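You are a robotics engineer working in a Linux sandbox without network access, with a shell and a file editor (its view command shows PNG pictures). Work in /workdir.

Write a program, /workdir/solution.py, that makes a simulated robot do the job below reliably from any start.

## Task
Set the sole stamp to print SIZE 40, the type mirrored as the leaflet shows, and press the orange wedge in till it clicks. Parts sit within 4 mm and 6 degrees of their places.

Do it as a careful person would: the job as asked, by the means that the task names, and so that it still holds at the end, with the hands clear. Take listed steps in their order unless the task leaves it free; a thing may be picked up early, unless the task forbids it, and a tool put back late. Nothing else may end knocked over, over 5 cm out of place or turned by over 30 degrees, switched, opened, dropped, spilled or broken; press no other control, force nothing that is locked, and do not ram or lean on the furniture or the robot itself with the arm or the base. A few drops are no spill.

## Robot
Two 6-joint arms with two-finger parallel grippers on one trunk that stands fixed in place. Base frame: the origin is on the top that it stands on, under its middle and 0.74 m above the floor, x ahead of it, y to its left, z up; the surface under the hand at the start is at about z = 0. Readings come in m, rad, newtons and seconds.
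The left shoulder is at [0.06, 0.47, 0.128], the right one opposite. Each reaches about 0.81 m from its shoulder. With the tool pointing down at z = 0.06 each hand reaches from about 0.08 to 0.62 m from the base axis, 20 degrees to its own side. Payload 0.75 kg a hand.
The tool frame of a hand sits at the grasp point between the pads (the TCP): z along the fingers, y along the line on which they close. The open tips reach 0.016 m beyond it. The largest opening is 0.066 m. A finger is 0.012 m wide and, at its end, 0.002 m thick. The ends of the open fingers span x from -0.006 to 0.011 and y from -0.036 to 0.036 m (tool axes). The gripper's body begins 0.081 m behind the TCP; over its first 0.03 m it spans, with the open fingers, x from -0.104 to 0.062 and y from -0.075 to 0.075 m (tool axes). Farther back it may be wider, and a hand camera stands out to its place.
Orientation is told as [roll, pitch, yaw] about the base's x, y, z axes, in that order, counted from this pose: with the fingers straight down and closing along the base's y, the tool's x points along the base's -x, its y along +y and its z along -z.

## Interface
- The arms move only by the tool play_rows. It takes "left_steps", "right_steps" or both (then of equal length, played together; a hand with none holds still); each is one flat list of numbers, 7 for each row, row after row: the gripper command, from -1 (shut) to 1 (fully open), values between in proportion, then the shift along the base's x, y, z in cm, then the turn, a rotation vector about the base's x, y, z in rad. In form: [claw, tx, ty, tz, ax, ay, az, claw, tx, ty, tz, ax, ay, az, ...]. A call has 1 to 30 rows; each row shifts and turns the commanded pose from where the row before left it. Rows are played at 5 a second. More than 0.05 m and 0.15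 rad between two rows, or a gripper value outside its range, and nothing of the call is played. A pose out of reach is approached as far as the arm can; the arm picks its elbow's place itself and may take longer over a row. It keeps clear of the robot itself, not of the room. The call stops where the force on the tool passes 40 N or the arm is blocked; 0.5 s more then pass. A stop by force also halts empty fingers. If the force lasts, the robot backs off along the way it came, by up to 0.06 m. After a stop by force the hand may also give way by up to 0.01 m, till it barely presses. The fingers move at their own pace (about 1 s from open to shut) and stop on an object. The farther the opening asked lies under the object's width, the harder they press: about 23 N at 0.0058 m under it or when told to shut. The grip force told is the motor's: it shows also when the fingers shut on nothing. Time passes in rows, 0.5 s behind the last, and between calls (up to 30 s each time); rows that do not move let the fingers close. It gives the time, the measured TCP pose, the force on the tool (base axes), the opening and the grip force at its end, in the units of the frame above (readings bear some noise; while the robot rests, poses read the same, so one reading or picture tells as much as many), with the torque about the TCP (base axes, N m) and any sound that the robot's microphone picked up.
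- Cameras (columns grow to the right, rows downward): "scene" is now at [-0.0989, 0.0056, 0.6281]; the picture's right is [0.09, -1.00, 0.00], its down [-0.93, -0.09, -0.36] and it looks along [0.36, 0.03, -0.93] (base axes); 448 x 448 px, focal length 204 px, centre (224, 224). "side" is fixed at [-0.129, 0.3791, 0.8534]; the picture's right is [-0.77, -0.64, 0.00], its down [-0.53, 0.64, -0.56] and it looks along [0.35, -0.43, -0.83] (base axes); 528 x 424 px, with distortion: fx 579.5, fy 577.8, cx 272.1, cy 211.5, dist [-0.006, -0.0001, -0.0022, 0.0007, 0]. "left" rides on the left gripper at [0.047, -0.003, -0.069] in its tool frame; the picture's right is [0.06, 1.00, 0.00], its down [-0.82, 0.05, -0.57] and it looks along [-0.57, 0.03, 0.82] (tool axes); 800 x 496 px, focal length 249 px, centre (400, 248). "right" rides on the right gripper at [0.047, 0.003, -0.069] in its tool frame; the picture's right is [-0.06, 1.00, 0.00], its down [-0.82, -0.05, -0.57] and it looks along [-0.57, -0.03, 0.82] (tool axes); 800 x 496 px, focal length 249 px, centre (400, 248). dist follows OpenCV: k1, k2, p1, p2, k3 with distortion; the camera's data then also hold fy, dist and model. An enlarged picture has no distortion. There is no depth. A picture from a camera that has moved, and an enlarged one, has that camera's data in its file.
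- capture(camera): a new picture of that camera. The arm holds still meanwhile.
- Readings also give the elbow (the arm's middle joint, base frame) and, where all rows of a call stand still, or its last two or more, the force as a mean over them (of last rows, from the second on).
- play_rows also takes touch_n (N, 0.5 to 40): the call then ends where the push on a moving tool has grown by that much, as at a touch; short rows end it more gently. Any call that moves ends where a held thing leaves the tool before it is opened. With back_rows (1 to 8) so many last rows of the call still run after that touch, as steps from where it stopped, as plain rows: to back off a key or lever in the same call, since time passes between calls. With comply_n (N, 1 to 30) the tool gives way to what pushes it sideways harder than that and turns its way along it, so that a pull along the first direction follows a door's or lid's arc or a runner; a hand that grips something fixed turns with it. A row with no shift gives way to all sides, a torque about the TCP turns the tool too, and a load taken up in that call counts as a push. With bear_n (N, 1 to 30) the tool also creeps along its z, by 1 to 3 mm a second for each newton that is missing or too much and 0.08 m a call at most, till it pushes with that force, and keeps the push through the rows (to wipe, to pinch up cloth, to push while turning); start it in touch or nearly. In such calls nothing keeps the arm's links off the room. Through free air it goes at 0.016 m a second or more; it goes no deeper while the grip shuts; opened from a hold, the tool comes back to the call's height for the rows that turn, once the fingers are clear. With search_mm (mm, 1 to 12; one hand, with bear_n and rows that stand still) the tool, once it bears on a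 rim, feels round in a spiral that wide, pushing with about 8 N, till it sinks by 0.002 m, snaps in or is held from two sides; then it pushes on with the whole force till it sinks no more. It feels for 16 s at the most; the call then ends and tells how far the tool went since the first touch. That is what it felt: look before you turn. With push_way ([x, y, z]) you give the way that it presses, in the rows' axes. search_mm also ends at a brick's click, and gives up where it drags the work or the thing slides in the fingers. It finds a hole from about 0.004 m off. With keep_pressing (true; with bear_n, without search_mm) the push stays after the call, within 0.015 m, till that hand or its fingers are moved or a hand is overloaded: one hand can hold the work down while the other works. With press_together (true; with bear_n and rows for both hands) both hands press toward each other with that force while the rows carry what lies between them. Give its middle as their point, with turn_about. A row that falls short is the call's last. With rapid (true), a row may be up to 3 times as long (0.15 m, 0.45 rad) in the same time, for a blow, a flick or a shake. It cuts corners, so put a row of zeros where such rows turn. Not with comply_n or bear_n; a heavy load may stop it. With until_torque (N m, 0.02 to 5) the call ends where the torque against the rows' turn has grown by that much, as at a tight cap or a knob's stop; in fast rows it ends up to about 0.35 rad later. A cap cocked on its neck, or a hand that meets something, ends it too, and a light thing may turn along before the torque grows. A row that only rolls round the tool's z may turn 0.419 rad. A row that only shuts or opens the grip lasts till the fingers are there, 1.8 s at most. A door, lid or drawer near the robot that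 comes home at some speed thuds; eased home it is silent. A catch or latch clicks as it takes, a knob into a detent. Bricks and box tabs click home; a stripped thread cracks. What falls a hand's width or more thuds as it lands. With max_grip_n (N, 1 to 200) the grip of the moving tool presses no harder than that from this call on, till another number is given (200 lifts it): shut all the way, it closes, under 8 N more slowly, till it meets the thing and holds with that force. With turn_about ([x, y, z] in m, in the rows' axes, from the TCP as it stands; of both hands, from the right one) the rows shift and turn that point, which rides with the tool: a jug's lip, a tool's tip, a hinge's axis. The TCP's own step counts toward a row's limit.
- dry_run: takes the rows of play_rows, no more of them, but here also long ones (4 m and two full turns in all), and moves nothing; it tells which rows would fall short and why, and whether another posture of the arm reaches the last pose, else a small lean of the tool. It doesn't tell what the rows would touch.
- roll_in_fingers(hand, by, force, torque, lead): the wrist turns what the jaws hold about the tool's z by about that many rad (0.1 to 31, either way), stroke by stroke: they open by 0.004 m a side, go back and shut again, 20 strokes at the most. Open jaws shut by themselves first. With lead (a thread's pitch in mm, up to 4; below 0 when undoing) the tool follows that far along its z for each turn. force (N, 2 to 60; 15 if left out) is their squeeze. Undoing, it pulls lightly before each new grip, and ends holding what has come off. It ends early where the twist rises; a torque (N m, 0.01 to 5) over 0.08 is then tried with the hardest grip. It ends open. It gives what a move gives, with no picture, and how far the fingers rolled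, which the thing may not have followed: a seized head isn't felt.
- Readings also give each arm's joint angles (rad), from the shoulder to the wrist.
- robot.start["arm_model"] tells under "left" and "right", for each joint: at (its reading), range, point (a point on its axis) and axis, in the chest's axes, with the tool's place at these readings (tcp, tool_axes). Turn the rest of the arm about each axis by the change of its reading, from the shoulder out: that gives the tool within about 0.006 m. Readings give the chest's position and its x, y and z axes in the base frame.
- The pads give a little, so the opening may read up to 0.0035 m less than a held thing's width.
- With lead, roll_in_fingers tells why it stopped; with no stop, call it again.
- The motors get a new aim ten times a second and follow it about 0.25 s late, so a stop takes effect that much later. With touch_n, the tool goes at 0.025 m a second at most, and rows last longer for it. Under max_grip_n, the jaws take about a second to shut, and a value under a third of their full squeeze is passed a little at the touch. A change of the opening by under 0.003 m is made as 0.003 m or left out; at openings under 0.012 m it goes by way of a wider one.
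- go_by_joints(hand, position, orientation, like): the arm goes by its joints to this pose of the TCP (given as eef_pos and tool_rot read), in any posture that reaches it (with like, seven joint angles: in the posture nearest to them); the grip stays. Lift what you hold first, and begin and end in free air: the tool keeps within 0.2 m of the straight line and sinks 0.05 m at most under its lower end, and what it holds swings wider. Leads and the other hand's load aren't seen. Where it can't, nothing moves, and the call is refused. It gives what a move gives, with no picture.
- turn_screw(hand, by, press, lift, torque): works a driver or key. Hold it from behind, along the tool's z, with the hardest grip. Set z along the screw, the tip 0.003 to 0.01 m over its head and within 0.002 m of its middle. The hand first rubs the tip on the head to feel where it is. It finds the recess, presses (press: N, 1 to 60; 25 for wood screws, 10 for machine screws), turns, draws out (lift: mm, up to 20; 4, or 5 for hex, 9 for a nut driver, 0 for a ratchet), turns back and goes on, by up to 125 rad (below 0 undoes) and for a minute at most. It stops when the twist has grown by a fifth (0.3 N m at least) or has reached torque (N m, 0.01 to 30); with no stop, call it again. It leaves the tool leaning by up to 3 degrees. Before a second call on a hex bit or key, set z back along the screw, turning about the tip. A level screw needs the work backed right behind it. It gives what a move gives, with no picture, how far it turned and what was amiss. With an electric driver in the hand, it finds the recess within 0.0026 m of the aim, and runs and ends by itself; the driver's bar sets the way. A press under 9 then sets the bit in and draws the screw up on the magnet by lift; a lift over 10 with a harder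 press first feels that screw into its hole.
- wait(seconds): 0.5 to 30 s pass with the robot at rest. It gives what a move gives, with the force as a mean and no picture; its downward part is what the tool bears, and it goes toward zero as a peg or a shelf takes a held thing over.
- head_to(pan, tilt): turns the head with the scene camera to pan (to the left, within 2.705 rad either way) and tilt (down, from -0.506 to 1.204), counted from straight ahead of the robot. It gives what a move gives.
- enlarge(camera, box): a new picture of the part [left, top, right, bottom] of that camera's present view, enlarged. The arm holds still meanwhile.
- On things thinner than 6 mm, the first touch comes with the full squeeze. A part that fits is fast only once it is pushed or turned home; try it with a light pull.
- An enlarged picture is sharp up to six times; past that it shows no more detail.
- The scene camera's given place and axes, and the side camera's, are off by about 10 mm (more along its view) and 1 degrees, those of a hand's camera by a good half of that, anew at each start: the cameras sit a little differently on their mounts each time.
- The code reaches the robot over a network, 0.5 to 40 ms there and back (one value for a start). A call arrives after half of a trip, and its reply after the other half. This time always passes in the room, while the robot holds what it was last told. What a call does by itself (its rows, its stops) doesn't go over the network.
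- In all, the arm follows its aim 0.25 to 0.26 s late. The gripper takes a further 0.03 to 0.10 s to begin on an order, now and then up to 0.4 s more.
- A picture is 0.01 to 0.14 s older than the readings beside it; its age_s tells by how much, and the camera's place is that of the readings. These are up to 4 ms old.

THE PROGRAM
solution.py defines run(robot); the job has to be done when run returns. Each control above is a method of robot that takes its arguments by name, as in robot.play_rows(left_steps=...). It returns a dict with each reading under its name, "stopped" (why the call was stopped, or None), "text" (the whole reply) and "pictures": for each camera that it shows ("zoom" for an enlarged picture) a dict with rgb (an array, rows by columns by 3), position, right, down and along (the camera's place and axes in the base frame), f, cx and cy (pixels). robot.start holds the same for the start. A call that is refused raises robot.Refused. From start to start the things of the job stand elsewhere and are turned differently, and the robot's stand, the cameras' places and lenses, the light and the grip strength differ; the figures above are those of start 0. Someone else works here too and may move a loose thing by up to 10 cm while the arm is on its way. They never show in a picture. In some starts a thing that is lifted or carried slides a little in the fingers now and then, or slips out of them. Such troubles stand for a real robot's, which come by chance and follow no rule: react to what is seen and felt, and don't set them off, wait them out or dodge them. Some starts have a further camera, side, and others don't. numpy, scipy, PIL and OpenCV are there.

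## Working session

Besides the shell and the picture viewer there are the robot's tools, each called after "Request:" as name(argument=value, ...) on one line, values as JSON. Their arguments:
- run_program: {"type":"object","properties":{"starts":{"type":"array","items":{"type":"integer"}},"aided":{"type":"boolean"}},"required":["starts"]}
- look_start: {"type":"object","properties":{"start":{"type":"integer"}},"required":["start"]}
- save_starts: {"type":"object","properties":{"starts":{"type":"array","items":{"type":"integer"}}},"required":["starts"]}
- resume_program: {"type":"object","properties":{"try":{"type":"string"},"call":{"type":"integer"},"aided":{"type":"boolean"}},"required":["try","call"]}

Start 0 reads:
clock: 0.0
left_eef_pos: [0.2877, 0.2065, 0.2914]
left_tool_rot: [0.014, 0.012, -0.002]
left_ft_force: [0.3, -0.1, -0.1]
left_ft_torque: [0.03, 0.0, -0.03]
left_finger_gap: 0.066
left_grip_force: 0.0
left_joint angles: [0.857, -0.002, 0.0, 1.361, 0.002, 1.801, 0.855]
left_elbow: [0.098, 0.4247, 0.4279]
right_eef_pos: [0.2791, -0.0702, 0.2644]
right_tool_rot: [-0.019, 0.01, 0.009]
right_ft_force: [-1.2, 0.3, -0.7]
right_ft_torque: [0.03, 0.01, -0.02]
right_finger_gap: 0.066
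right_grip_force: 0.1
right_joint angles: [1.07, 0.4, 0.0, 0.89, 0.0, 1.873, 1.061]
right_elbow: [0.1431, -0.3191, 0.3809]
chest position: [-0.0, 0.0, 0.128]
chest axes: [[1.0, 0.0004, 0.0], [-0.0004, 1.0, 0.0], [0.0, 0.0, 1.0]]
head pan, tilt: [0.093, 1.201]
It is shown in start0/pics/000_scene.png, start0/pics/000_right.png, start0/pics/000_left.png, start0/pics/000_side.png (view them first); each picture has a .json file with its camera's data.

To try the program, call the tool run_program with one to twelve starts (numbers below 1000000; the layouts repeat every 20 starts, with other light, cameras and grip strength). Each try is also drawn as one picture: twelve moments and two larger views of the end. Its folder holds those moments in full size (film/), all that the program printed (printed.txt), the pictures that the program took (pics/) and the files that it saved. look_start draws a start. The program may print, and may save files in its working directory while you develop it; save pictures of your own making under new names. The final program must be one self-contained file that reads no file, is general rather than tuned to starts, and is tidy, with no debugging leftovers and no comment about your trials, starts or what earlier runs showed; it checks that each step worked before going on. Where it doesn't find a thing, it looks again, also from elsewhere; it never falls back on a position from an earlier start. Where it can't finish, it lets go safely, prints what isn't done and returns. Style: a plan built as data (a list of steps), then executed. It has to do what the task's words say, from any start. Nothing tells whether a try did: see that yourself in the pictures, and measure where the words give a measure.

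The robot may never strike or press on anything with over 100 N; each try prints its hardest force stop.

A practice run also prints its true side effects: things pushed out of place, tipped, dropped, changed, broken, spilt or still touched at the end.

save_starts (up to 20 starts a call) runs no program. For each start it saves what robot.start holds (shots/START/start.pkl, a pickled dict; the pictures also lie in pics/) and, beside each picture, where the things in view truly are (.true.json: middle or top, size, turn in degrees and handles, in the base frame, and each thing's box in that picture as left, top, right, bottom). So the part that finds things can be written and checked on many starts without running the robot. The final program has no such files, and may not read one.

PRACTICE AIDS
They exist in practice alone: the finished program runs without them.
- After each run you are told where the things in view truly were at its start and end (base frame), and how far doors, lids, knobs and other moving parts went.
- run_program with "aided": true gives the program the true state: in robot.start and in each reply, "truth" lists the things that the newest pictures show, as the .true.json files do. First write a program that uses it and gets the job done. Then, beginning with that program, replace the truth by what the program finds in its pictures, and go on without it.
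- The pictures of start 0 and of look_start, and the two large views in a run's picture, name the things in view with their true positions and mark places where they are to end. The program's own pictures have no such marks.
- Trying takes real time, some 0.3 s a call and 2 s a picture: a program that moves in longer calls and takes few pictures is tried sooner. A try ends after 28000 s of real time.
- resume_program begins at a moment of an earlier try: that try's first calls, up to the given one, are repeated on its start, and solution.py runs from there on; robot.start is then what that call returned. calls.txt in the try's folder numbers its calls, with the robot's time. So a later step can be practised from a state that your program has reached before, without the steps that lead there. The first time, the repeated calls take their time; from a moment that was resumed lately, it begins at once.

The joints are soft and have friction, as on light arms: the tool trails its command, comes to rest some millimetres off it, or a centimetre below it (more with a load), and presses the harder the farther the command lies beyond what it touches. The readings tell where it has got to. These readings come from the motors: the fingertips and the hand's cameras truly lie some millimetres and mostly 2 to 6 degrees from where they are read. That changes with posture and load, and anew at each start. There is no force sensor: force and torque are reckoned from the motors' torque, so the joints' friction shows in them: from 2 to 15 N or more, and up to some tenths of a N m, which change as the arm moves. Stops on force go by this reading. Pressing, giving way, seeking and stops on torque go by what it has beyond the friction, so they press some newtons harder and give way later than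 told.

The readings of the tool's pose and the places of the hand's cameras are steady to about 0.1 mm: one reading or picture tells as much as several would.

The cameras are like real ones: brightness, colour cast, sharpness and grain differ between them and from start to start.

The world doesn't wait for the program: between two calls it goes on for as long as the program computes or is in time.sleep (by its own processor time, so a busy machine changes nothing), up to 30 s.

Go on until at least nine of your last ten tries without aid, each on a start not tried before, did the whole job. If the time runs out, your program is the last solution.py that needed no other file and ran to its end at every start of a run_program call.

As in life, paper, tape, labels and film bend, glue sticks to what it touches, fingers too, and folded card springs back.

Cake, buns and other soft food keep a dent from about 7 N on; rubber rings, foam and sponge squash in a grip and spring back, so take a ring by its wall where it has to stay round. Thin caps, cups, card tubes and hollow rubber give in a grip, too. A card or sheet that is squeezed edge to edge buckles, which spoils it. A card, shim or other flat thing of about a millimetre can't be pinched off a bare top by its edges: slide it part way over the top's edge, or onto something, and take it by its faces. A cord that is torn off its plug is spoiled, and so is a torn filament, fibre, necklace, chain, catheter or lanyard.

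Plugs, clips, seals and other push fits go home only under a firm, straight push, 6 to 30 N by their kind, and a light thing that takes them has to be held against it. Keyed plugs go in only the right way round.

```bash
cd /workdir; ls -laR . | head -50; cat start0/pics/*.json; nproc; free -g; python3 -V
```

```text
.:
total 16
drwxr-xr-x  4 agent agent 4096 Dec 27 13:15 .
drwxr-xr-x 22 root  root  4096 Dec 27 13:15 ..
drwxr-xr-x  2 agent agent 4096 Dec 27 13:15 pics
drwxr-xr-x  3 agent agent 4096 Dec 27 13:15 start0

./pics:
total 8
drwxr-xr-x 2 agent agent 4096 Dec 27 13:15 .
drwxr-xr-x 4 agent agent 4096 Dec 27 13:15 ..

./start0:
total 12
drwxr-xr-x 3 agent agent 4096 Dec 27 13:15 .
drwxr-xr-x 4 agent agent 4096 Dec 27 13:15 ..
drwxr-xr-x 2 agent agent 4096 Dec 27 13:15 pics

./start0/pics:
total 1796
drwxr-xr-x 2 agent agent   4096 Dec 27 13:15 .
drwxr-xr-x 3 agent agent   4096 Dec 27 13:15 ..
-rw-r--r-- 1 agent agent    197 Jan  1  1970 000_left.json
-rw-r--r-- 1 agent agent 615830 Jan  1  1970 000_left.png
-rw-r--r-- 1 agent agent    201 Jan  1  1970 000_right.json
-rw-r--r-- 1 agent agent 522300 Jan  1  1970 000_right.png
-rw-r--r-- 1 agent agent    197 Jan  1  1970 000_scene.json
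-rw-r--r-- 1 agent agent 306363 Jan  1  1970 000_scene.png
-rw-r--r-- 1 agent agent    278 Jan  1  1970 000_side.json
-rw-r--r-- 1 agent agent 362867 Jan  1  1970 000_side.png
{"position": [0.2413, 0.2026, 0.3599], "right": [-0.057, 0.9983, 0.0141], "down": [0.8244, 0.0392, 0.5647], "along": [0.5631, 0.0438, -0.8252], "f": 249.1, "cx": 400.0, "cy": 248.0, "age_s": 0.032}{"position": [0.2328, -0.0665, 0.3336], "right": [0.0524, 0.9984, -0.0201], "down": [0.8232, -0.0318, 0.5668], "along": [0.5652, -0.0462, -0.8236], "f": 249.1, "cx": 400.0, "cy": 248.0, "age_s": 0.027}{"position": [-0.0989, 0.0056, 0.6281], "right": [0.0929, -0.9957, 0.0], "down": [-0.928, -0.0866, -0.3624], "along": [0.3608, 0.0337, -0.932], "f": 204.4, "cx": 224.0, "cy": 224.0, "age_s": 0.048}{"position": [-0.129, 0.3791, 0.8534], "right": [-0.7721, -0.6355, 0.0], "down": [-0.5285, 0.6422, -0.5552], "along": [0.3528, -0.4287, -0.8317], "f": 579.5, "cx": 272.1, "cy": 211.5, "fy": 577.8, "dist": [-0.006, -0.0001, -0.0022, 0.0007, 0], "model": "radial", "age_s": 0.027}2
               total        used        free      shared  buff/cache   available
Mem:               3           0           3           0           0           3
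Swap:              0           0           0
Python 3.13.15
```

View /workdir/start0/pics/000_scene.png

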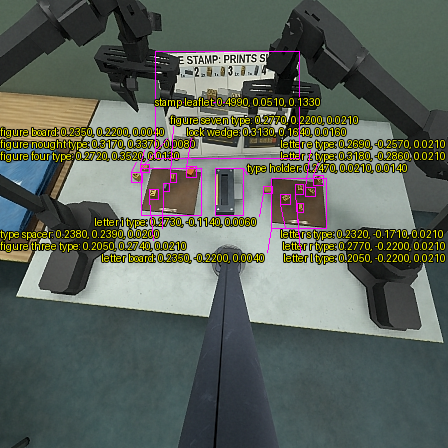

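View /workdir/start0/pics/000_right.png

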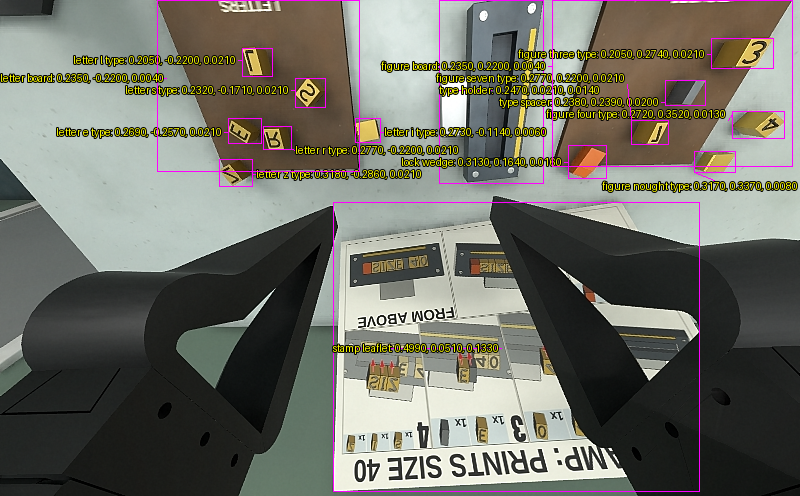

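View /workdir/start0/pics/000_left.png

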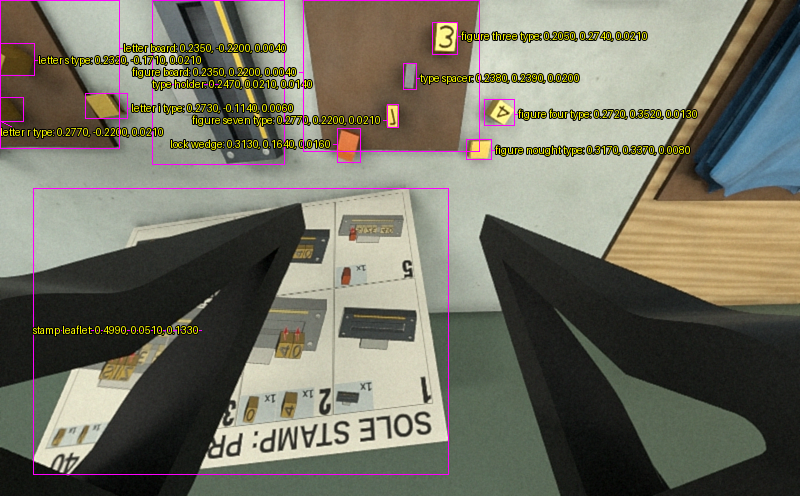

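View /workdir/start0/pics/000_side.png

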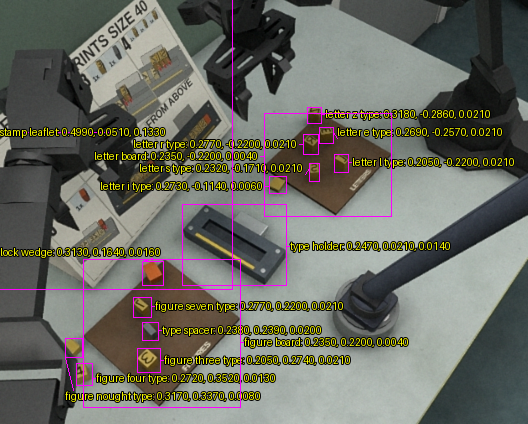

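Request:
save_starts(starts=[0,1,2,3,4,5,6,7,8,9,10,11,12,13,14,15,16,17,18,19])

```text
shots/0: start.pkl, pics/000_scene.true.json, pics/000_right.true.json, pics/000_left.true.json, pics/000_side.true.json
shots/1: start.pkl, pics/000_scene.true.json, pics/000_right.true.json, pics/000_left.true.json, pics/000_side.true.json
shots/2: start.pkl, pics/000_scene.true.json, pics/000_right.true.json, pics/000_left.true.json, pics/000_side.true.json
shots/3: start.pkl, pics/000_scene.true.json, pics/000_right.true.json, pics/000_left.true.json, pics/000_side.true.json
shots/4: start.pkl, pics/000_scene.true.json, pics/000_right.true.json, pics/000_left.true.json, pics/000_side.true.json
shots/5: start.pkl, pics/000_scene.true.json, pics/000_right.true.json, pics/000_left.true.json, pics/000_side.true.json
shots/6: start.pkl, pics/000_scene.true.json, pics/000_right.true.json, pics/000_left.true.json, pics/000_side.true.json
shots/7: start.pkl, pics/000_scene.true.json, pics/000_right.true.json, pics/000_left.true.json, pics/000_side.true.json
shots/8: start.pkl, pics/000_scene.true.json, pics/000_right.true.json, pics/000_left.true.json, pics/000_side.true.json
shots/9: start.pkl, pics/000_scene.true.json, pics/000_right.true.json, pics/000_left.true.json, pics/000_side.true.json
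shots/10: start.pkl, pics/000_scene.true.json, pics/000_right.true.json, pics/000_left.true.json, pics/000_side.true.json
shots/11: start.pkl, pics/000_scene.true.json, pics/000_right.true.json, pics/000_left.true.json, pics/000_side.true.json
shots/12: start.pkl, pics/000_scene.true.json, pics/000_right.true.json, pics/000_left.true.json, pics/000_side.true.json
shots/13: start.pkl, pics/000_scene.true.json, pics/000_right.true.json, pics/000_left.true.json, pics/000_side.true.json
shots/14: start.pkl, pics/000_scene.true.json, pics/000_right.true.json, pics/000_left.true.json, pics/000_side.true.json
shots/15: start.pkl, pics/000_scene.true.json, pics/000_right.true.json, pics/000_left.true.json, pics/000_side.true.json
shots/16: start.pkl, pics/000_scene.true.json, pics/000_right.true.json, pics/000_left.true.json, pics/000_side.true.json
shots/17: start.pkl, pics/000_scene.true.json, pics/000_right.true.json, pics/000_left.true.json, pics/000_side.true.json
shots/18: start.pkl, pics/000_scene.true.json, pics/000_right.true.json, pics/000_left.true.json, pics/000_side.true.json
shots/19: start.pkl, pics/000_scene.true.json, pics/000_right.true.json, pics/000_left.true.json, pics/000_side.true.json
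```

```bash
cd /workdir; ls -R shots/0; cat shots/0/pics/000_scene.true.json; python3 -c "
import pickle
s=pickle.load(open('shots/0/start.pkl','rb'))
for k,v in s.items():
    if k=='pictures':
        for c,p in v.items(): print(c,{a:(b.shape if hasattr(b,'shape') and b.ndim==3 else b) for a,b in p.items()})
    else: print(k,repr(v))
"; pip list 2>/dev/null
```

```text
shots/0:
pics
start.pkl

shots/0/pics:
000_left.json
000_left.png
000_left.true.json
000_right.json
000_right.png
000_right.true.json
000_scene.json
000_scene.png
000_scene.true.json
000_side.json
000_side.png
000_side.true.json
{"time_s": 0.0, "things": [{"name": "type holder", "centre": [0.247, 0.021, 0.014], "size": [0.17, 0.094, 0.028], "yaw": -174.0, "tilt": 0, "foot_top_z": [0.0, 0.028], "box": [215, 168, 243, 215]}, {"name": "letter z type", "centre": [0.318, -0.286, 0.021], "size": [0.017, 0.022, 0.026], "yaw": -66.0, "tilt": 0, "foot_top_z": [0.008, 0.034], "box": [313, 175, 323, 185]}, {"name": "letter s type", "centre": [0.232, -0.171, 0.021], "size": [0.016, 0.022, 0.026], "yaw": -139.0, "tilt": 0, "foot_top_z": [0.008, 0.034], "box": [280, 194, 290, 204]}, {"name": "letter e type", "centre": [0.269, -0.257, 0.021], "size": [0.014, 0.022, 0.026], "yaw": -38.0, "tilt": 0, "foot_top_z": [0.008, 0.034], "box": [305, 187, 315, 196]}, {"name": "letter i type", "centre": [0.273, -0.114, 0.006], "size": [0.011, 0.022, 0.026], "yaw": -82.0, "tilt": 90, "foot_top_z": [0.0, 0.011], "box": [263, 186, 272, 193]}, {"name": "figure four type", "centre": [0.272, 0.352, 0.013], "size": [0.019, 0.022, 0.026], "yaw": -26.0, "tilt": 0, "foot_top_z": [0.0, 0.026], "box": [131, 172, 142, 182]}, {"name": "figure nought type", "centre": [0.317, 0.337, 0.008], "size": [0.015, 0.022, 0.026], "yaw": 158.0, "tilt":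 90, "foot_top_z": [0.0, 0.015], "box": [140, 164, 149, 172]}, {"name": "type spacer", "centre": [0.238, 0.239, 0.02], "size": [0.01, 0.022, 0.023], "yaw": -95.0, "tilt": 0, "foot_top_z": [0.008, 0.031], "box": [163, 183, 169, 191]}, {"name": "lock wedge", "centre": [0.313, 0.164, 0.016], "size": [0.016, 0.022, 0.034], "yaw": -11.0, "tilt": 90, "foot_top_z": [0.008, 0.024], "box": [186, 166, 196, 177]}, {"name": "figure seven type", "centre": [0.277, 0.22, 0.021], "size": [0.012, 0.022, 0.026], "yaw": -90.0, "tilt": 0, "foot_top_z": [0.008, 0.034], "box": [170, 173, 176, 182]}, {"name": "letter r type", "centre": [0.277, -0.22, 0.021], "size": [0.018, 0.022, 0.026], "yaw": -90.0, "tilt": 0, "foot_top_z": [0.008, 0.034], "box": [295, 184, 303, 194]}, {"name": "figure three type", "centre": [0.205, 0.274, 0.021], "size": [0.02, 0.022, 0.026], "yaw": -90.0, "tilt": 0, "foot_top_z": [0.008, 0.034], "box": [149, 189, 158, 199]}, {"name": "figure board", "centre": [0.235, 0.22, 0.004], "size": [0.18, 0.17, 0.008], "yaw": -90.0, "tilt": 0, "foot_top_z": [0.0, 0.008], "box": [141, 168, 201, 215]}, {"name": "letter l type", "centre": [0.205, -0.22, 0.021], "size": [0.013, 0.022, 0.026], "yaw": -90.0, "tilt": 0, "foot_top_z": [0.008, 0.034], "box": [297, 203, 303, 212]}, {"name": "letter board", "centre": [0.235, -0.22, 0.004], "size": [0.18, 0.17, 0.008], "yaw": -90.0, "tilt": 0, "foot_top_z": [0.0, 0.008], "box": [271, 178, 326, 228]}, {"name": "stamp leaflet", "centre": [0.499, 0.051, 0.133], "size": [0.42, 0.193, 0.265], "yaw": -81.0, "tilt": 0, "foot_top_z": [0.0, 0.265], "box": [155, 51, 299, 158]}]}stopped None
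text 'clock: 0.0\nleft_eef_pos: [0.2877, 0.2065, 0.2914]\nleft_tool_rot: [0.014, 0.012, -0.002]\nleft_ft_force: [0.3, -0.1, -0.1]\nleft_ft_torque: [0.03, 0.0, -0.03]\nleft_finger_gap: 0.066\nleft_grip_force: 0.0\nleft_joint angles: [0.857, -0.002, 0.0, 1.361, 0.002, 1.801, 0.855]\nleft_elbow: [0.098, 0.4247, 0.4279]\nright_eef_pos: [0.2791, -0.0702, 0.2644]\nright_tool_rot: [-0.019, 0.01, 0.009]\nright_ft_force: [-1.2, 0.3, -0.7]\nright_ft_torque: [0.03, 0.01, -0.02]\nright_finger_gap: 0.066\nright_grip_force: 0.1\nright_joint angles: [1.07, 0.4, 0.0, 0.89, 0.0, 1.873, 1.061]\nright_elbow: [0.1431, -0.3191, 0.3809]\nchest position: [-0.0, 0.0, 0.128]\nchest axes: [[1.0, 0.0004, 0.0], [-0.0004, 1.0, 0.0], [0.0, 0.0, 1.0]]\nhead pan, tilt: [0.093, 1.201]'
clock 0.0
left_eef_pos [0.2877, 0.2065, 0.2914]
left_tool_rot [0.014, 0.012, -0.002]
left_ft_force [0.3, -0.1, -0.1]
left_ft_torque [0.03, 0.0, -0.03]
left_finger_gap 0.066
left_grip_force 0.0
left_joint angles [0.857, -0.002, 0.0, 1.361, 0.002, 1.801, 0.855]
left_elbow [0.098, 0.4247, 0.4279]
right_eef_pos [0.2791, -0.0702, 0.2644]
right_tool_rot [-0.019, 0.01, 0.009]
right_ft_force [-1.2, 0.3, -0.7]
right_ft_torque [0.03, 0.01, -0.02]
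right_finger_gap 0.066
right_grip_force 0.1
right_joint angles [1.07, 0.4, 0.0, 0.89, 0.0, 1.873, 1.061]
right_elbow [0.1431, -0.3191, 0.3809]
chest position [-0.0, 0.0, 0.128]
chest axes [[1.0, 0.0004, 0.0], [-0.0004, 1.0, 0.0], [0.0, 0.0, 1.0]]
head pan, tilt [0.093, 1.201]
scene {'position': array([-0.0989,  0.0056,  0.6281]), 'right': array([ 0.0929, -0.9957,  0.    ]), 'down': array([-0.928 , -0.0866, -0.3624]), 'along': array([ 0.3608,  0.0337, -0.932 ]), 'f': 204.4, 'cx': 224.0, 'cy': 224.0, 'age_s': 0.048, 'rgb': (448, 448, 3)}
right {'position': array([ 0.2328, -0.0665,  0.3336]), 'right': array([ 0.0524,  0.9984, -0.0201]), 'down': array([ 0.8232, -0.0318,  0.5668]), 'along': array([ 0.5652, -0.0462, -0.8236]), 'f': 249.1, 'cx': 400.0, 'cy': 248.0, 'age_s': 0.027, 'rgb': (496, 800, 3)}
left {'position': array([0.2413, 0.2026, 0.3599]), 'right': array([-0.057 ,  0.9983,  0.0141]), 'down': array([0.8244, 0.0392, 0.5647]), 'along': array([ 0.5631,  0.0438, -0.8252]), 'f': 249.1, 'cx': 400.0, 'cy': 248.0, 'age_s': 0.032, 'rgb': (496, 800, 3)}
side {'position': array([-0.129 ,  0.3791,  0.8534]), 'right': array([-0.7721, -0.6355,  0.    ]), 'down': array([-0.5285,  0.6422, -0.5552]), 'along': array([ 0.3528, -0.4287, -0.8317]), 'f': 579.5, 'cx': 272.1, 'cy': 211.5, 'fy': 577.8, 'dist': array([-0.006 , -0.0001, -0.0022,  0.0007,  0.    ]), 'model': 'radial', 'age_s': 0.027, 'rgb': (424, 528, 3)}
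arm_model {'left': {'at': [0.85713, -0.00192, 0.0, 1.36153, 0.00105, 1.80118, 0.85469], 'range': [[-3.05433, 3.05433], [-1.81514, 1.22173], [0.0, 0.0], [0.03491, 3.10669], [-3.05433, 3.05433], [-1.8326, 2.19911], [-3.05433, 3.05433]], 'point': [[0.06, 0.47, -0.048], [0.06, 0.47, 0.0], [0.06, 0.47, 0.0], [0.0986, 0.4254, 0.3001], [0.2266, 0.2776, 0.3421], [0.2906, 0.2037, 0.363], [0.2892, 0.2051, 0.2583]], 'axis': [[0.0, 0.0, -1.0], [0.756, 0.6546, 0.0], [0.0, 0.0, 0.0], [0.756, 0.6546, 0.0], [-0.6401, 0.7392, -0.2096], [0.7561, 0.6544, -0.0011], [0.0133, -0.0138, 0.9998]], 'slides': [False, False, False, False, False, False, False], 'tcp': [0.288, 0.2064, 0.1633], 'tool_axes': [[-0.9999, 0.0019, 0.0126], [0.0021, 0.9999, 0.0138], [-0.0125, 0.0138, -0.9998]]}, 'right': {'at': [1.06971, 0.40038, 0.0, 0.89012, 0.0007, 1.87309, 1.06116], 'range': [[-3.05433, 3.05433], [-1.81514, 1.22173], [0.0, 0.0], [0.03491, 3.10669], [-3.05433, 3.05433], [-1.8326, 2.19911], [-3.05433, 3.05433]], 'point': [[0.06, -0.47, -0.048], [0.06, -0.47, 0.0], [0.06, -0.47, 0.0], [0.1425, -0.3193, 0.2531], [0.2349, -0.1508, 0.3084], [0.2811, -0.0665, 0.336], [0.2799, -0.0685, 0.2313]], 'axis': [[0.0, 0.0, 1.0], [-0.877, 0.4804, 0.0], [0.0, 0.0, 0.0], [-0.877, 0.4804, 0.0], [0.4617, 0.8428, 0.2765], [-0.8771, 0.4803, 0.0007], [-0.0113, -0.0192, -0.9998]], 'slides': [False, False, False, False, False, False, False], 'tcp': [0.2789, -0.0703, 0.1363], 'tool_axes': [[-0.9999, -0.0077, 0.0106], [-0.0079, 0.9998, -0.0191], [-0.0105, -0.0192, -0.9998]]}}
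```

```bash
cd /workdir; tail -c 700 layouts.txt; cat > solution.py <<'EOF'
import numpy as np
from PIL import Image
def run(robot):
    print([m for m in dir(robot) if not m.startswith('_')])
    def mv(hand,d,rv=(0,0,0),g=1):
        n=int(max(np.ceil(np.linalg.norm(d)/0.04),np.ceil(np.linalg.norm(rv)/0.14),1))
        rows=([g]+list(np.array(d)*100/n)+list(np.array(rv)/n))*n
        r=robot.play_rows(**{hand+'_steps':rows})
        print(r['text']); print(list(r['pictures']))
        return r
    mv('left',(-0.05,0.15,0))
    mv('right',(-0.05,-0.25,0))
    r=robot.head_to(pan=0.08,tilt=0.75)
    print(r['text'],list(r['pictures']))
    r=robot.capture(camera='scene')
    print(r['text'],list(r['pictures']))
    r=robot.enlarge(camera='scene',box=[140,140,308,308])
    print(r['text'],{k:v for k,v in r['pictures']['zoom'].items() if k!='rgb'},r['pictures']['zoom']['rgb'].shape)
    r=robot.enlarge(camera='scene',box=[149,170,224,245])
    r=robot.enlarge(camera='scene',box=[224,170,299,245])
    r=robot.enlarge(camera='scene',box=[149,220,224,295])
    r=robot.enlarge(camera='scene',box=[224,220,299,295])
    mv('right',(0.02,0.32,-0.02),(0,-0.5,0))
    r=robot.capture(camera='right')
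    r=robot.enlarge(camera='right',box=[300,0,700,248])
    print(r['text'],{k:v for k,v in r['pictures']['zoom'].items() if k!='rgb'},r['pictures']['zoom']['rgb'].shape)
EOF
```

```text
0.255, -0.17, 0.021] [0.013, 0.022, 0.026] -90.0 0 [0.008, 0.034] 
  letter r type        [0.327, -0.17, 0.021] [0.018, 0.022, 0.026] -90.0 0 [0.008, 0.034] 
  letter s type        [0.263, -0.212, 0.021] [0.016, 0.022, 0.026] -77.0 0 [0.008, 0.034] 
  letter z type        [0.211, -0.202, 0.021] [0.017, 0.022, 0.026] -170.0 0 [0.008, 0.034] 
  lock wedge           [0.293, 0.209, 0.016] [0.016, 0.022, 0.034] -67.0 90 [0.008, 0.024] 
  stamp leaflet        [0.559, 0.085, 0.133] [0.42, 0.193, 0.265] -93.0 0 [0.0, 0.265] 
  type holder          [0.306, 0.044, 0.014] [0.17, 0.094, 0.028] 137.0 0 [0.0, 0.028] 
  type spacer          [0.203, 0.273, 0.02] [0.01, 0.022, 0.023] -28.0 0 [0.008, 0.031] 
```

Request:
run_program(starts=[0], aided=true)

```text
start 0: the program ran to its end; ended at 7 s after 12 calls; force stops 0; side effects: none; picture: runs/002_start0/film.png
truly, at the start (base frame, m): type holder middle [0.247, 0.021, 0.014], turned -174.0 degrees; letter z type middle [0.318, -0.286, 0.021], turned -66.0 degrees; letter s type middle [0.232, -0.171, 0.021], turned -139.0 degrees; letter e type middle [0.269, -0.257, 0.021], turned -38.0 degrees; letter i type middle [0.273, -0.114, 0.006], turned -82.0 degrees; figure four type middle [0.272, 0.352, 0.013], turned -26.0 degrees; figure nought type middle [0.317, 0.337, 0.008], turned 158.0 degrees; type spacer middle [0.238, 0.239, 0.02], turned -95.0 degrees; lock wedge middle [0.313, 0.164, 0.016], turned -11.0 degrees; figure seven type middle [0.277, 0.22, 0.021], turned -90.0 degrees; letter r type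 middle [0.277, -0.22, 0.021], turned -90.0 degrees; figure three type middle [0.205, 0.274, 0.021], turned -90.0 degrees; figure board middle [0.235, 0.22, 0.004], turned -90.0 degrees; letter l type middle [0.205, -0.22, 0.021], turned -90.0 degrees; letter board middle [0.235, -0.22, 0.004], turned -90.0 degrees; stamp leaflet middle [0.499, 0.051, 0.133], turned -81.0 degrees
truly, at the end (base frame, m): type holder middle [0.247, 0.021, 0.014], turned -174.0 degrees; letter z type middle [0.318, -0.286, 0.021], turned -66.0 degrees; letter s type middle [0.232, -0.171, 0.021], turned -139.0 degrees; letter e type middle [0.269, -0.257, 0.021], turned -38.0 degrees; letter i type middle [0.273, -0.114, 0.006], turned -82.0 degrees; figure four type middle [0.272, 0.352, 0.013], turned -26.0 degrees; figure nought type middle [0.317, 0.337, 0.008], turned 158.0 degrees; type spacer middle [0.238, 0.239, 0.02], turned -95.0 degrees; lock wedge middle [0.313, 0.164, 0.016], turned -11.0 degrees; figure three type middle [0.205, 0.274, 0.021], turned -90.0 degrees; stamp leaflet middle [0.499, 0.051, 0.133], turned -81.0 degrees; letter r type middle [0.277, -0.22, 0.021], turned -90.0 degrees; figure seven type middle [0.277, 0.22, 0.021], turned -90.0 degrees; letter l type middle [0.205, -0.22, 0.021], turned -90.0 degrees; letter board middle [0.235, -0.22, 0.004], turned -90.0 degrees; figure board middle [0.235, 0.22, 0.004], turned -90.0 degrees
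 0.066
right_grip_force: 0.0
right_joint angles: [0.724, -0.422, 0.0, 1.845, -0.002, 1.728, 0.716]
right_elbow: [0.008, -0.516, 0.4259]
right joints allow a turn about the tool's z of: [2.269, -3.665]
chest position: [-0.0, 0.0, 0.128]
chest axes: [[1.0, 0.0, 0.0], [0.0, 1.0, 0.0], [0.0, 0.0, 1.0]]
head pan, tilt: [0.093, 1.201]
[]
clock: 4.6
left_eef_pos: [0.2396, 0.3554, 0.295]
left_tool_rot: [0.003, 0.014, -0.002]
left_ft_force: [3.4, -3.8, 3.2]
left_ft_torque: [-0.06, -0.08, 0.1]
left_finger_gap: 0.066
left_grip_force: 0.0
left_joint angles: [0.565, -0.447, 0.0, 1.78, 0.005, 1.822, 0.564]
left_elbow: [-0.0041, 0.5111, 0.4238]
right_eef_pos: [0.2295, -0.3216, 0.2704]
right_tool_rot: [-0.009, 0.005, 0.007]
right_ft_force: [3.6, 4.4, 3.4]
right_ft_torque: [0.04, -0.09, -0.09]
right_finger_gap: 0.066
right_grip_force: 0.0
right_joint angles: [0.723, -0.426, 0.0, 1.848, -0.002, 1.728, 0.714]
right_elbow: [0.008, -0.516, 0.4259]
chest position: [-0.0, 0.0, 0.128]
chest axes: [[1.0, 0.0, 0.0], [0.0, 1.0, 0.0], [0.0, 0.0, 1.0]]
head pan, tilt: [0.079, 0.749] []
taken ['scene']
2.67 times; it has an f, cx and cy of its own {'position': array([-0.0663,  0.0074,  0.6637]), 'right': array([ 0.0788, -0.9969,  0.    ]), 'down': array([-0.679 , -0.0536, -0.7322]), 'along': array([ 0.7299,  0.0577, -0.6811]), 'f': 545.0, 'cx': 224.0, 'cy': 224.0, 'age_s': 0.041} (448, 448, 3)
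clock: 7.1
left_eef_pos: [0.2394, 0.3555, 0.2948]
left_tool_rot: [0.003, 0.014, -0.002]
left_ft_force: [2.2, -2.0, 2.8]
left_ft_torque: [-0.02, -0.04, 0.08]
left_finger_gap: 0.066
left_grip_force: 0.2
left_joint angles: [0.565, -0.447, 0.0, 1.782, 0.005, 1.822, 0.564]
left_elbow: [-0.0041, 0.5111, 0.4238]
right_eef_pos: [0.2498, -0.0033, 0.2443]
right_tool_rot: [-0.032, -0.485, 0.018]
right_ft_force: [-2.0, -12.7, -5.0]
right_ft_torque: [-0.01, 0.08, 0.06]
right_finger_gap: 0.066
right_grip_force: 0.0
right_joint angles: [1.368, 0.456, 0.0, 0.948, -0.48, 1.648, 1.299]
right_elbow: [0.0971, -0.288, 0.371]
right joints allow a turn about the tool's z of: [1.745, -4.363]
chest position: [-0.0, 0.0, 0.128]
chest axes: [[1.0, 0.0, 0.0], [0.0, 1.0, 0.0], [0.0, 0.0, 1.0]]
head pan, tilt: [0.079, 0.749]
[]
2.00 times; it has an f, cx and cy of its own {'position': array([0.1766, 0.0005, 0.283 ]), 'right': array([ 5.060e-02,  9.988e-01, -7.000e-04]), 'down': array([ 0.4535, -0.0225,  0.8909]), 'along': array([ 0.8898, -0.0453, -0.4541]), 'f': 498.2, 'cx': 200.0, 'cy': 496.0, 'age_s': 0.036} (496, 800, 3)
```

```bash
cd /workdir; ls -R runs/002_start0 | head -60; head -30 runs/002_start0/printed.txt; cat runs/002_start0/calls.txt; python3 -c "
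from PIL import Image
import glob
fs=sorted(glob.glob('runs/002_start0/pics/*zoom.png'))
print(fs)
ims=[Image.open(f) for f in fs]
W=Image.new('RGB',(896,896))
for i in range(4): W.paste(ims[i+1],((i%2)*448,(i//2)*448))
W.save('/tmp/a.png')
"
```

```text
runs/002_start0:
calls.txt
film
film.png
pics
printed.txt
solution.py

runs/002_start0/film:
00_0s.png
01_0s.png
02_0s.png
03_5s.png
04_5s.png
05_5s.png
06_5s.png
07_5s.png
08_5s.png
09_7s.png
10_7s.png
11_7s.png

runs/002_start0/pics:
000_left.json
000_left.png
000_right.json
000_right.png
000_scene.json
000_scene.png
000_side.json
000_side.png
004_scene.json
004_scene.png
005_zoom.json
005_zoom.png
006_zoom.json
006_zoom.png
007_zoom.json
007_zoom.png
008_zoom.json
008_zoom.png
009_zoom.json
009_zoom.png
011_right.json
011_right.png
012_zoom.json
012_zoom.png
['Refused', 'start']
clock: 1.4
left_eef_pos: [0.24, 0.3545, 0.2958]
left_tool_rot: [0.002, 0.012, 0.0]
left_ft_force: [2.4, -2.9, 3.6]
left_ft_torque: [-0.12, -0.08, 0.1]
left_finger_gap: 0.066
left_grip_force: 0.1
left_joint angles: [0.565, -0.445, 0.0, 1.777, 0.005, 1.82, 0.567]
left_elbow: [-0.004, 0.5101, 0.4238]
right_eef_pos: [0.2795, -0.0708, 0.2644]
right_tool_rot: [-0.021, 0.007, 0.007]
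right_ft_force: [0.2, 1.2, 0.0]
right_ft_torque: [0.05, 0.01, 0.08]
right_finger_gap: 0.066
right_grip_force: 0.0
right_joint angles: [1.07, 0.4, 0.0, 0.89, -0.003, 1.873, 1.061]
right_elbow: [0.1431, -0.3191, 0.3809]
left joints allow a turn about the tool's z of: [3.491, -2.443]
chest position: [-0.0, 0.0, 0.128]
chest axes: [[1.0, 0.0, 0.0], [0.0, 1.0, 0.0], [0.0, 0.0, 1.0]]
head pan, tilt: [0.093, 1.201]
[]
clock: 3.3
left_eef_pos: [0.2396, 0.3552, 0.2951]
left_tool_rot: [0.004, 0.012, -0.002]
left_ft_force: [2.7, -3.7, 3.7]
left_ft_torque: [-0.05, -0.07, 0.09]
left_finger_gap: 0.066
left_grip_force: 0.0
1 1.4 s play_rows
2 3.3 s play_rows
3 4.6 s head_to
4 4.6 s capture
5 4.6 s enlarge
6 4.6 s enlarge
7 4.7 s enlarge
8 4.7 s enlarge
9 4.7 s enlarge
10 7.1 s play_rows
11 7.1 s capture
12 7.2 s enlarge
['runs/002_start0/pics/005_zoom.png', 'runs/002_start0/pics/006_zoom.png', 'runs/002_start0/pics/007_zoom.png', 'runs/002_start0/pics/008_zoom.png', 'runs/002_start0/pics/009_zoom.png', 'runs/002_start0/pics/012_zoom.png']
```

View /tmp/a.png

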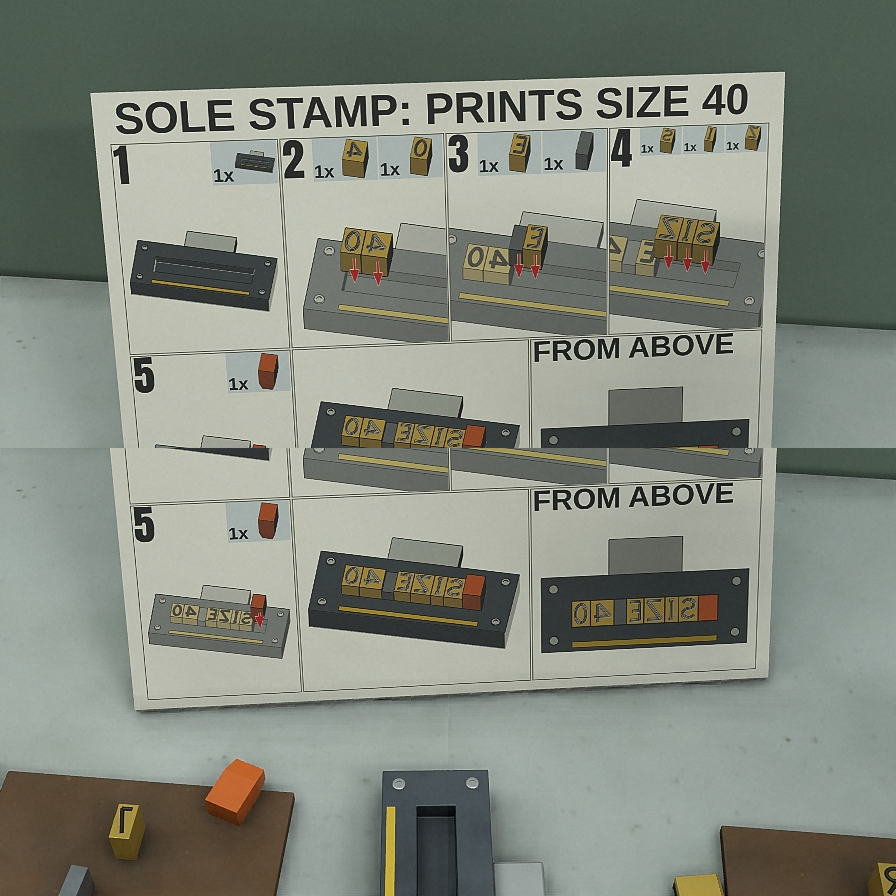

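View /workdir/runs/002_start0/film.png

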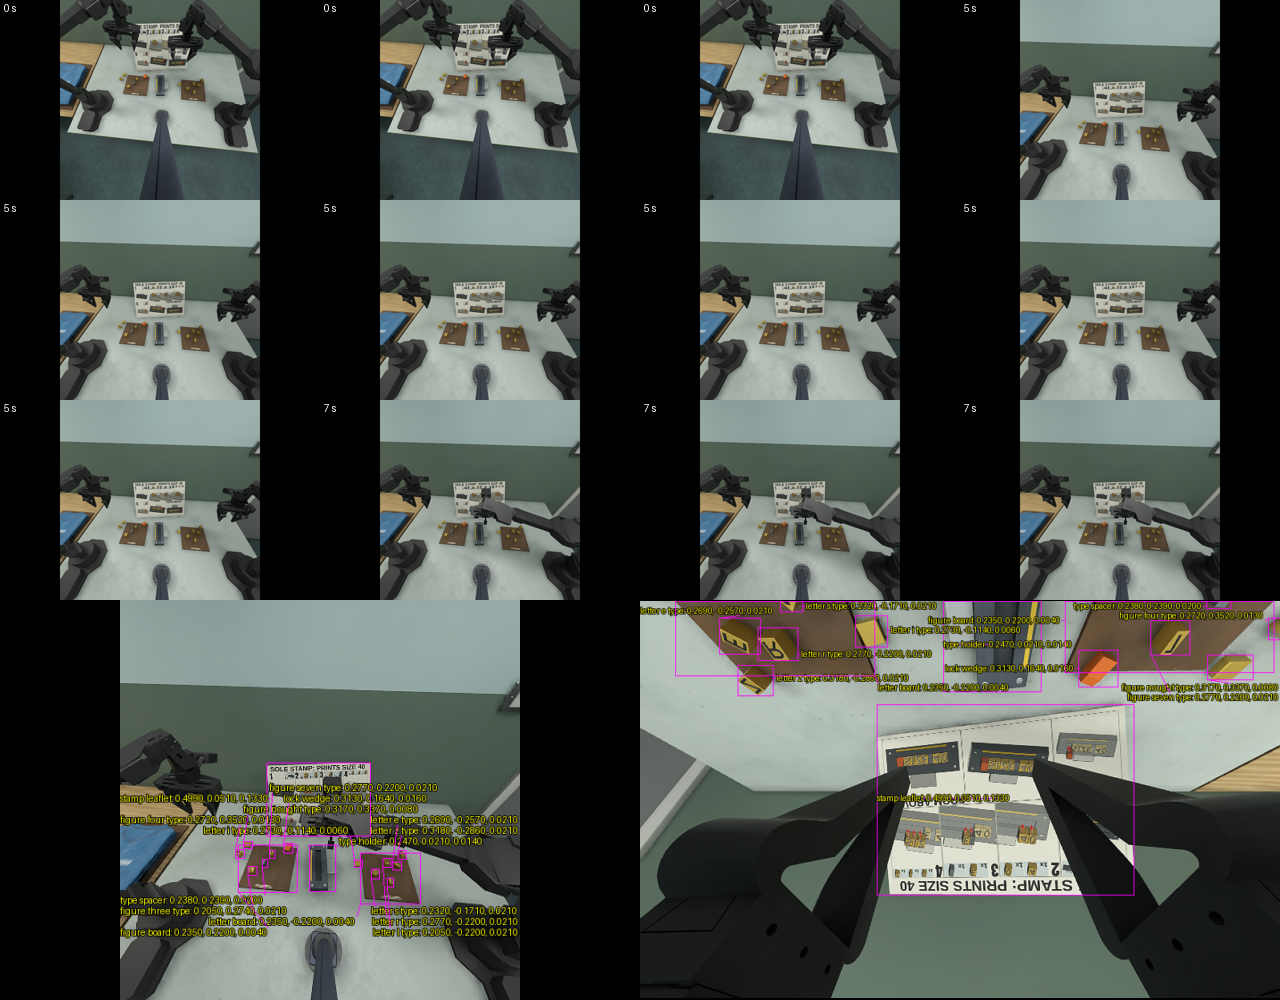

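```bash
cd /workdir; cat > solution.py <<'EOF'
import numpy as np
from scipy.spatial.transform import Rotation as Rot
R0=np.diag([-1.,1,-1])
def run(robot):
    st={'r':robot.start}
    def pose(h):
        r=st['r']; return np.array(r[h+'_eef_pos']),Rot.from_euler('xyz',r[h+'_tool_rot']).as_matrix()@R0
    def mv(h,p,rpy,g=1):
        p0,Ra=pose(h)
        Rb=Rot.from_euler('xyz',rpy).as_matrix()@R0
        d=np.array(p)-p0; rv=Rot.from_matrix(Rb@Ra.T).as_rotvec()
        n=int(max(np.ceil(np.linalg.norm(d)/0.03),np.ceil(np.linalg.norm(rv)/0.12),1))
        rows=([g]+list(np.array(d)*100/n)+list(np.array(rv)/n))*n
        r=robot.play_rows(**{h+'_steps':rows}); st['r']=r
        print(p,rpy,r[h+'_eef_pos'],r[h+'_tool_rot'],r['stopped'])
        return r
    def px(pic,P):
        d=np.array(P)-pic['position']; z=d@pic['along']
        return pic['cx']+pic['f']*(d@pic['right'])/z, pic['cy']+pic['f']*(d@pic['down'])/z
    def zoom(h,P,k):
        pic=robot.capture(camera=h)['pictures'][h]
        u,v=px(pic,P); w,hh=400/k,248/k
        u=min(max(u,w),800-w); v=min(max(v,hh),496-hh)
        r=robot.enlarge(camera=h,box=[u-w,v-hh,u+w,v+hh]); print(r['text'])
    mv('left',(0.24,0.35,0.29),(0,0,0))
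    mv('right',(0.33,-0.05,0.2),(0,-0.6,0))
    robot.capture(camera='right')
    robot.enlarge(camera='right',box=[250,0,550,186])
    robot.enlarge(camera='right',box=[450,0,750,186])
    mv('right',(0.25,0.02,0.10),(0,0,0))
    zoom('right',(0.247,0.021,0.02),2)
    mv('right',(0.20,0.02,0.08),(0,0.5,0))
    zoom('right',(0.247,0.021,0.02),1.5)
    mv('right',(0.25,0.0,0.10),(0,0,1.57))
    zoom('right',(0.247,0.021,0.02),2)
    mv('right',(0.25,-0.14,0.10),(0,0,0))
    zoom('right',(0.232,-0.171,0.03),4)
    mv('right',(0.28,-0.11,0.07),(0,0,0))
    zoom('right',(0.273,-0.114,0.006),4)
    mv('right',(0.28,-0.25,0.2),(0,0,0))
    mv('left',(0.31,0.16,0.12),(0,0,0))
    mv('left',(0.31,0.16,0.07),(0,0,0))
    zoom('left',(0.313,0.164,0.016),4)
    mv('left',(0.31,0.18,0.07),(0,0,-1.57))
    zoom('left',(0.313,0.164,0.016),4)
    mv('left',(0.31,0.18,0.07),(0,-0.5,-1.57),g=-0.3)
    zoom('left',(0.313,0.164,0.016),4)
EOF
```

```text
(no output)
```

Request:
run_program(starts=[0])

```text
start 0: the program ran to its end; ended at 25 s after 31 calls; force stops 0; side effects: none; picture: runs/003_start0/film.png
truly, at the start (base frame, m): type holder middle [0.247, 0.021, 0.014], turned -174.0 degrees; letter z type middle [0.318, -0.286, 0.021], turned -66.0 degrees; letter s type middle [0.232, -0.171, 0.021], turned -139.0 degrees; letter e type middle [0.269, -0.257, 0.021], turned -38.0 degrees; letter i type middle [0.273, -0.114, 0.006], turned -82.0 degrees; figure four type middle [0.272, 0.352, 0.013], turned -26.0 degrees; figure nought type middle [0.317, 0.337, 0.008], turned 158.0 degrees; type spacer middle [0.238, 0.239, 0.02], turned -95.0 degrees; lock wedge middle [0.313, 0.164, 0.016], turned -11.0 degrees; figure seven type middle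 [0.277, 0.22, 0.021], turned -90.0 degrees; letter r type middle [0.277, -0.22, 0.021], turned -90.0 degrees; figure three type middle [0.205, 0.274, 0.021], turned -90.0 degrees; figure board middle [0.235, 0.22, 0.004], turned -90.0 degrees; letter l type middle [0.205, -0.22, 0.021], turned -90.0 degrees; letter board middle [0.235, -0.22, 0.004], turned -90.0 degrees; stamp leaflet middle [0.499, 0.051, 0.133], turned -81.0 degrees
truly, at the end (base frame, m): type holder middle [0.247, 0.021, 0.014], turned -174.0 degrees; letter z type middle [0.318, -0.286, 0.021], turned -66.0 degrees; letter s type middle [0.232, -0.171, 0.021], turned -139.0 degrees; letter e type middle [0.269, -0.257, 0.021], turned -38.0 degrees; letter i type middle [0.273, -0.114, 0.006], turned -82.0 degrees; figure four type middle [0.272, 0.352, 0.013], turned -26.0 degrees; figure nought type middle [0.317, 0.337, 0.008], turned 158.0 degrees; type spacer middle [0.238, 0.239, 0.02], turned -95.0 degrees; lock wedge middle [0.313, 0.164, 0.016], turned -11.0 degrees; figure seven type middle [0.277, 0.22, 0.021], turned -90.0 degrees; figure board middle [0.235, 0.22, 0.004], turned -90.0 degrees; figure three type middle [0.205, 0.274, 0.021], turned -90.0 degrees; letter r type middle [0.277, -0.22, 0.021], turned -90.0 degrees; letter l type middle [0.205, -0.22, 0.021], turned -90.0 degrees; letter board middle [0.235, -0.22, 0.004], turned -90.0 degrees; stamp leaflet middle [0.499, 0.051, 0.133], turned -81.0 degrees
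(0.24, 0.35, 0.29) (0, 0, 0) [0.2417, 0.3482, 0.2958] [-0.007, -0.004, 0.002] None
(0.33, -0.05, 0.2) (0, -0.6, 0) [0.33, -0.0508, 0.1926] [-0.014, -0.587, 0.021] None
(0.25, 0.02, 0.1) (0, 0, 0) [0.2454, 0.0161, 0.106] [0.0, -0.016, -0.015] None
2.00 times; it has an f, cx and cy of its own
(0.2, 0.02, 0.08) (0, 0.5, 0) [0.2, 0.0208, 0.0816] [-0.007, 0.494, -0.014] None
1.50 times; it has an f, cx and cy of its own
(0.25, 0.0, 0.1) (0, 0, 1.57) [0.2558, 0.0013, 0.0902] [0.04, 0.038, 1.564] None
2.00 times; it has an f, cx and cy of its own
(0.25, -0.14, 0.1) (0, 0, 0) [0.2467, -0.1364, 0.1097] [-0.035, -0.024, 0.028] None
4.00 times; it has an f, cx and cy of its own
(0.28, -0.11, 0.07) (0, 0, 0) [0.2771, -0.1176, 0.073] [-0.005, -0.002, -0.01] None
4.00 times; it has an f, cx and cy of its own
(0.28, -0.25, 0.2) (0, 0, 0) [0.2829, -0.242, 0.1968] [0.007, 0.009, -0.007] None
(0.31, 0.16, 0.12) (0, 0, 0) [0.3078, 0.1652, 0.1143] [0.004, 0.005, 0.002] None
(0.31, 0.16, 0.07) (0, 0, 0) [0.3122, 0.1568, 0.0749] [-0.01, -0.007, 0.002] None
4.00 times; it has an f, cx and cy of its own
(0.31, 0.18, 0.07) (0, 0, -1.57) [0.3054, 0.1798, 0.0634] [-0.021, 0.014, -1.572] None
4.00 times; it has an f, cx and cy of its own
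(0.31, 0.18, 0.07) (0, -0.5, -1.57) [0.31, 0.1797, 0.0704] [-0.002, -0.497, -1.569] None
4.00 times; it has an f, cx and cy of its own
```

```bash
cd /workdir; ls runs/003_start0/pics/*.png; mkdir -p tools; cat > tools/mont.py <<'EOF'
import sys
from PIL import Image, ImageDraw
def mont(fs,out,cols=2,scale=1.0):
    ims=[Image.open(f).convert('RGB') for f in fs]
    ims=[i.resize((int(i.width*scale),int(i.height*scale)),Image.LANCZOS) if scale!=1 else i for i in ims]
    w=max(i.width for i in ims); h=max(i.height for i in ims)
    W=Image.new('RGB',(w*cols,h*((len(ims)+cols-1)//cols)))
    for k,i in enumerate(ims):
        ImageDraw.Draw(i).text((3,3),fs[k].split('/')[-1],fill=(255,0,255))
        W.paste(i,((k%cols)*w,(k//cols)*h))
    W.save(out)
if __name__=='__main__':
    mont(sys.argv[4:],sys.argv[1],int(sys.argv[2]),float(sys.argv[3]))
EOF
P=runs/003_start0/pics; python3 tools/mont.py /tmp/a.png 2 1 $P/004_zoom.png $P/005_zoom.png $P/007_right.png $P/008_zoom.png;  python3 tools/mont.py /tmp/b.png 2 1 $P/010_right.png $P/011_zoom.png $P/013_right.png $P/014_zoom.png; python3 tools/mont.py /tmp/c.png 2 1 $P/017_zoom.png $P/020_zoom.png $P/025_zoom.png $P/028_zoom.png $P/030_left.png $P/031_zoom.png
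```

```text
runs/003_start0/pics/000_left.png
runs/003_start0/pics/000_right.png
runs/003_start0/pics/000_scene.png
runs/003_start0/pics/000_side.png
runs/003_start0/pics/003_right.png
runs/003_start0/pics/004_zoom.png
runs/003_start0/pics/005_zoom.png
runs/003_start0/pics/008_right.png
runs/003_start0/pics/009_zoom.png
runs/003_start0/pics/011_right.png
runs/003_start0/pics/012_zoom.png
runs/003_start0/pics/015_right.png
runs/003_start0/pics/016_zoom.png
runs/003_start0/pics/018_right.png
runs/003_start0/pics/019_zoom.png
runs/003_start0/pics/021_right.png
runs/003_start0/pics/022_zoom.png
runs/003_start0/pics/027_left.png
runs/003_start0/pics/028_zoom.png
runs/003_start0/pics/031_left.png
runs/003_start0/pics/032_zoom.png
runs/003_start0/pics/034_left.png
runs/003_start0/pics/035_zoom.pngTraceback (most recent call last):
  File "/workdir/tools/mont.py", line 13, in <module>
    mont(sys.argv[4:],sys.argv[1],int(sys.argv[2]),float(sys.argv[3]))
    ~~~~^^^^^^^^^^^^^^^^^^^^^^^^^^^^^^^^^^^^^^^^^^^^^^^^^^^^^^^^^^^^^^
  File "/workdir/tools/mont.py", line 4, in mont
    ims=[Image.open(f).convert('RGB') for f in fs]
         ~~~~~~~~~~^^^
    fp = builtins.open(filename, "rb")
FileNotFoundError: [Errno 2] No such file or directory: 'runs/003_start0/pics/007_right.png'
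Traceback (most recent call last):
  File "/workdir/tools/mont.py", line 13, in <module>
    mont(sys.argv[4:],sys.argv[1],int(sys.argv[2]),float(sys.argv[3]))
    ~~~~^^^^^^^^^^^^^^^^^^^^^^^^^^^^^^^^^^^^^^^^^^^^^^^^^^^^^^^^^^^^^^
  File "/workdir/tools/mont.py", line 4, in mont
    ims=[Image.open(f).convert('RGB') for f in fs]
         ~~~~~~~~~~^^^
FileNotFoundError: [Errno 2] No such file or directory: 'runs/003_start0/pics/010_right.png'
Traceback (most recent call last):
  File "/workdir/tools/mont.py", line 13, in <module>
    mont(sys.argv[4:],sys.argv[1],int(sys.argv[2]),float(sys.argv[3]))
    ~~~~^^^^^^^^^^^^^^^^^^^^^^^^^^^^^^^^^^^^^^^^^^^^^^^^^^^^^^^^^^^^^^
  File "/workdir/tools/mont.py", line 4, in mont
    ims=[Image.open(f).convert('RGB') for f in fs]
         ~~~~~~~~~~^^^
FileNotFoundError: [Errno 2] No such file or directory: 'runs/003_start0/pics/017_zoom.png'
```

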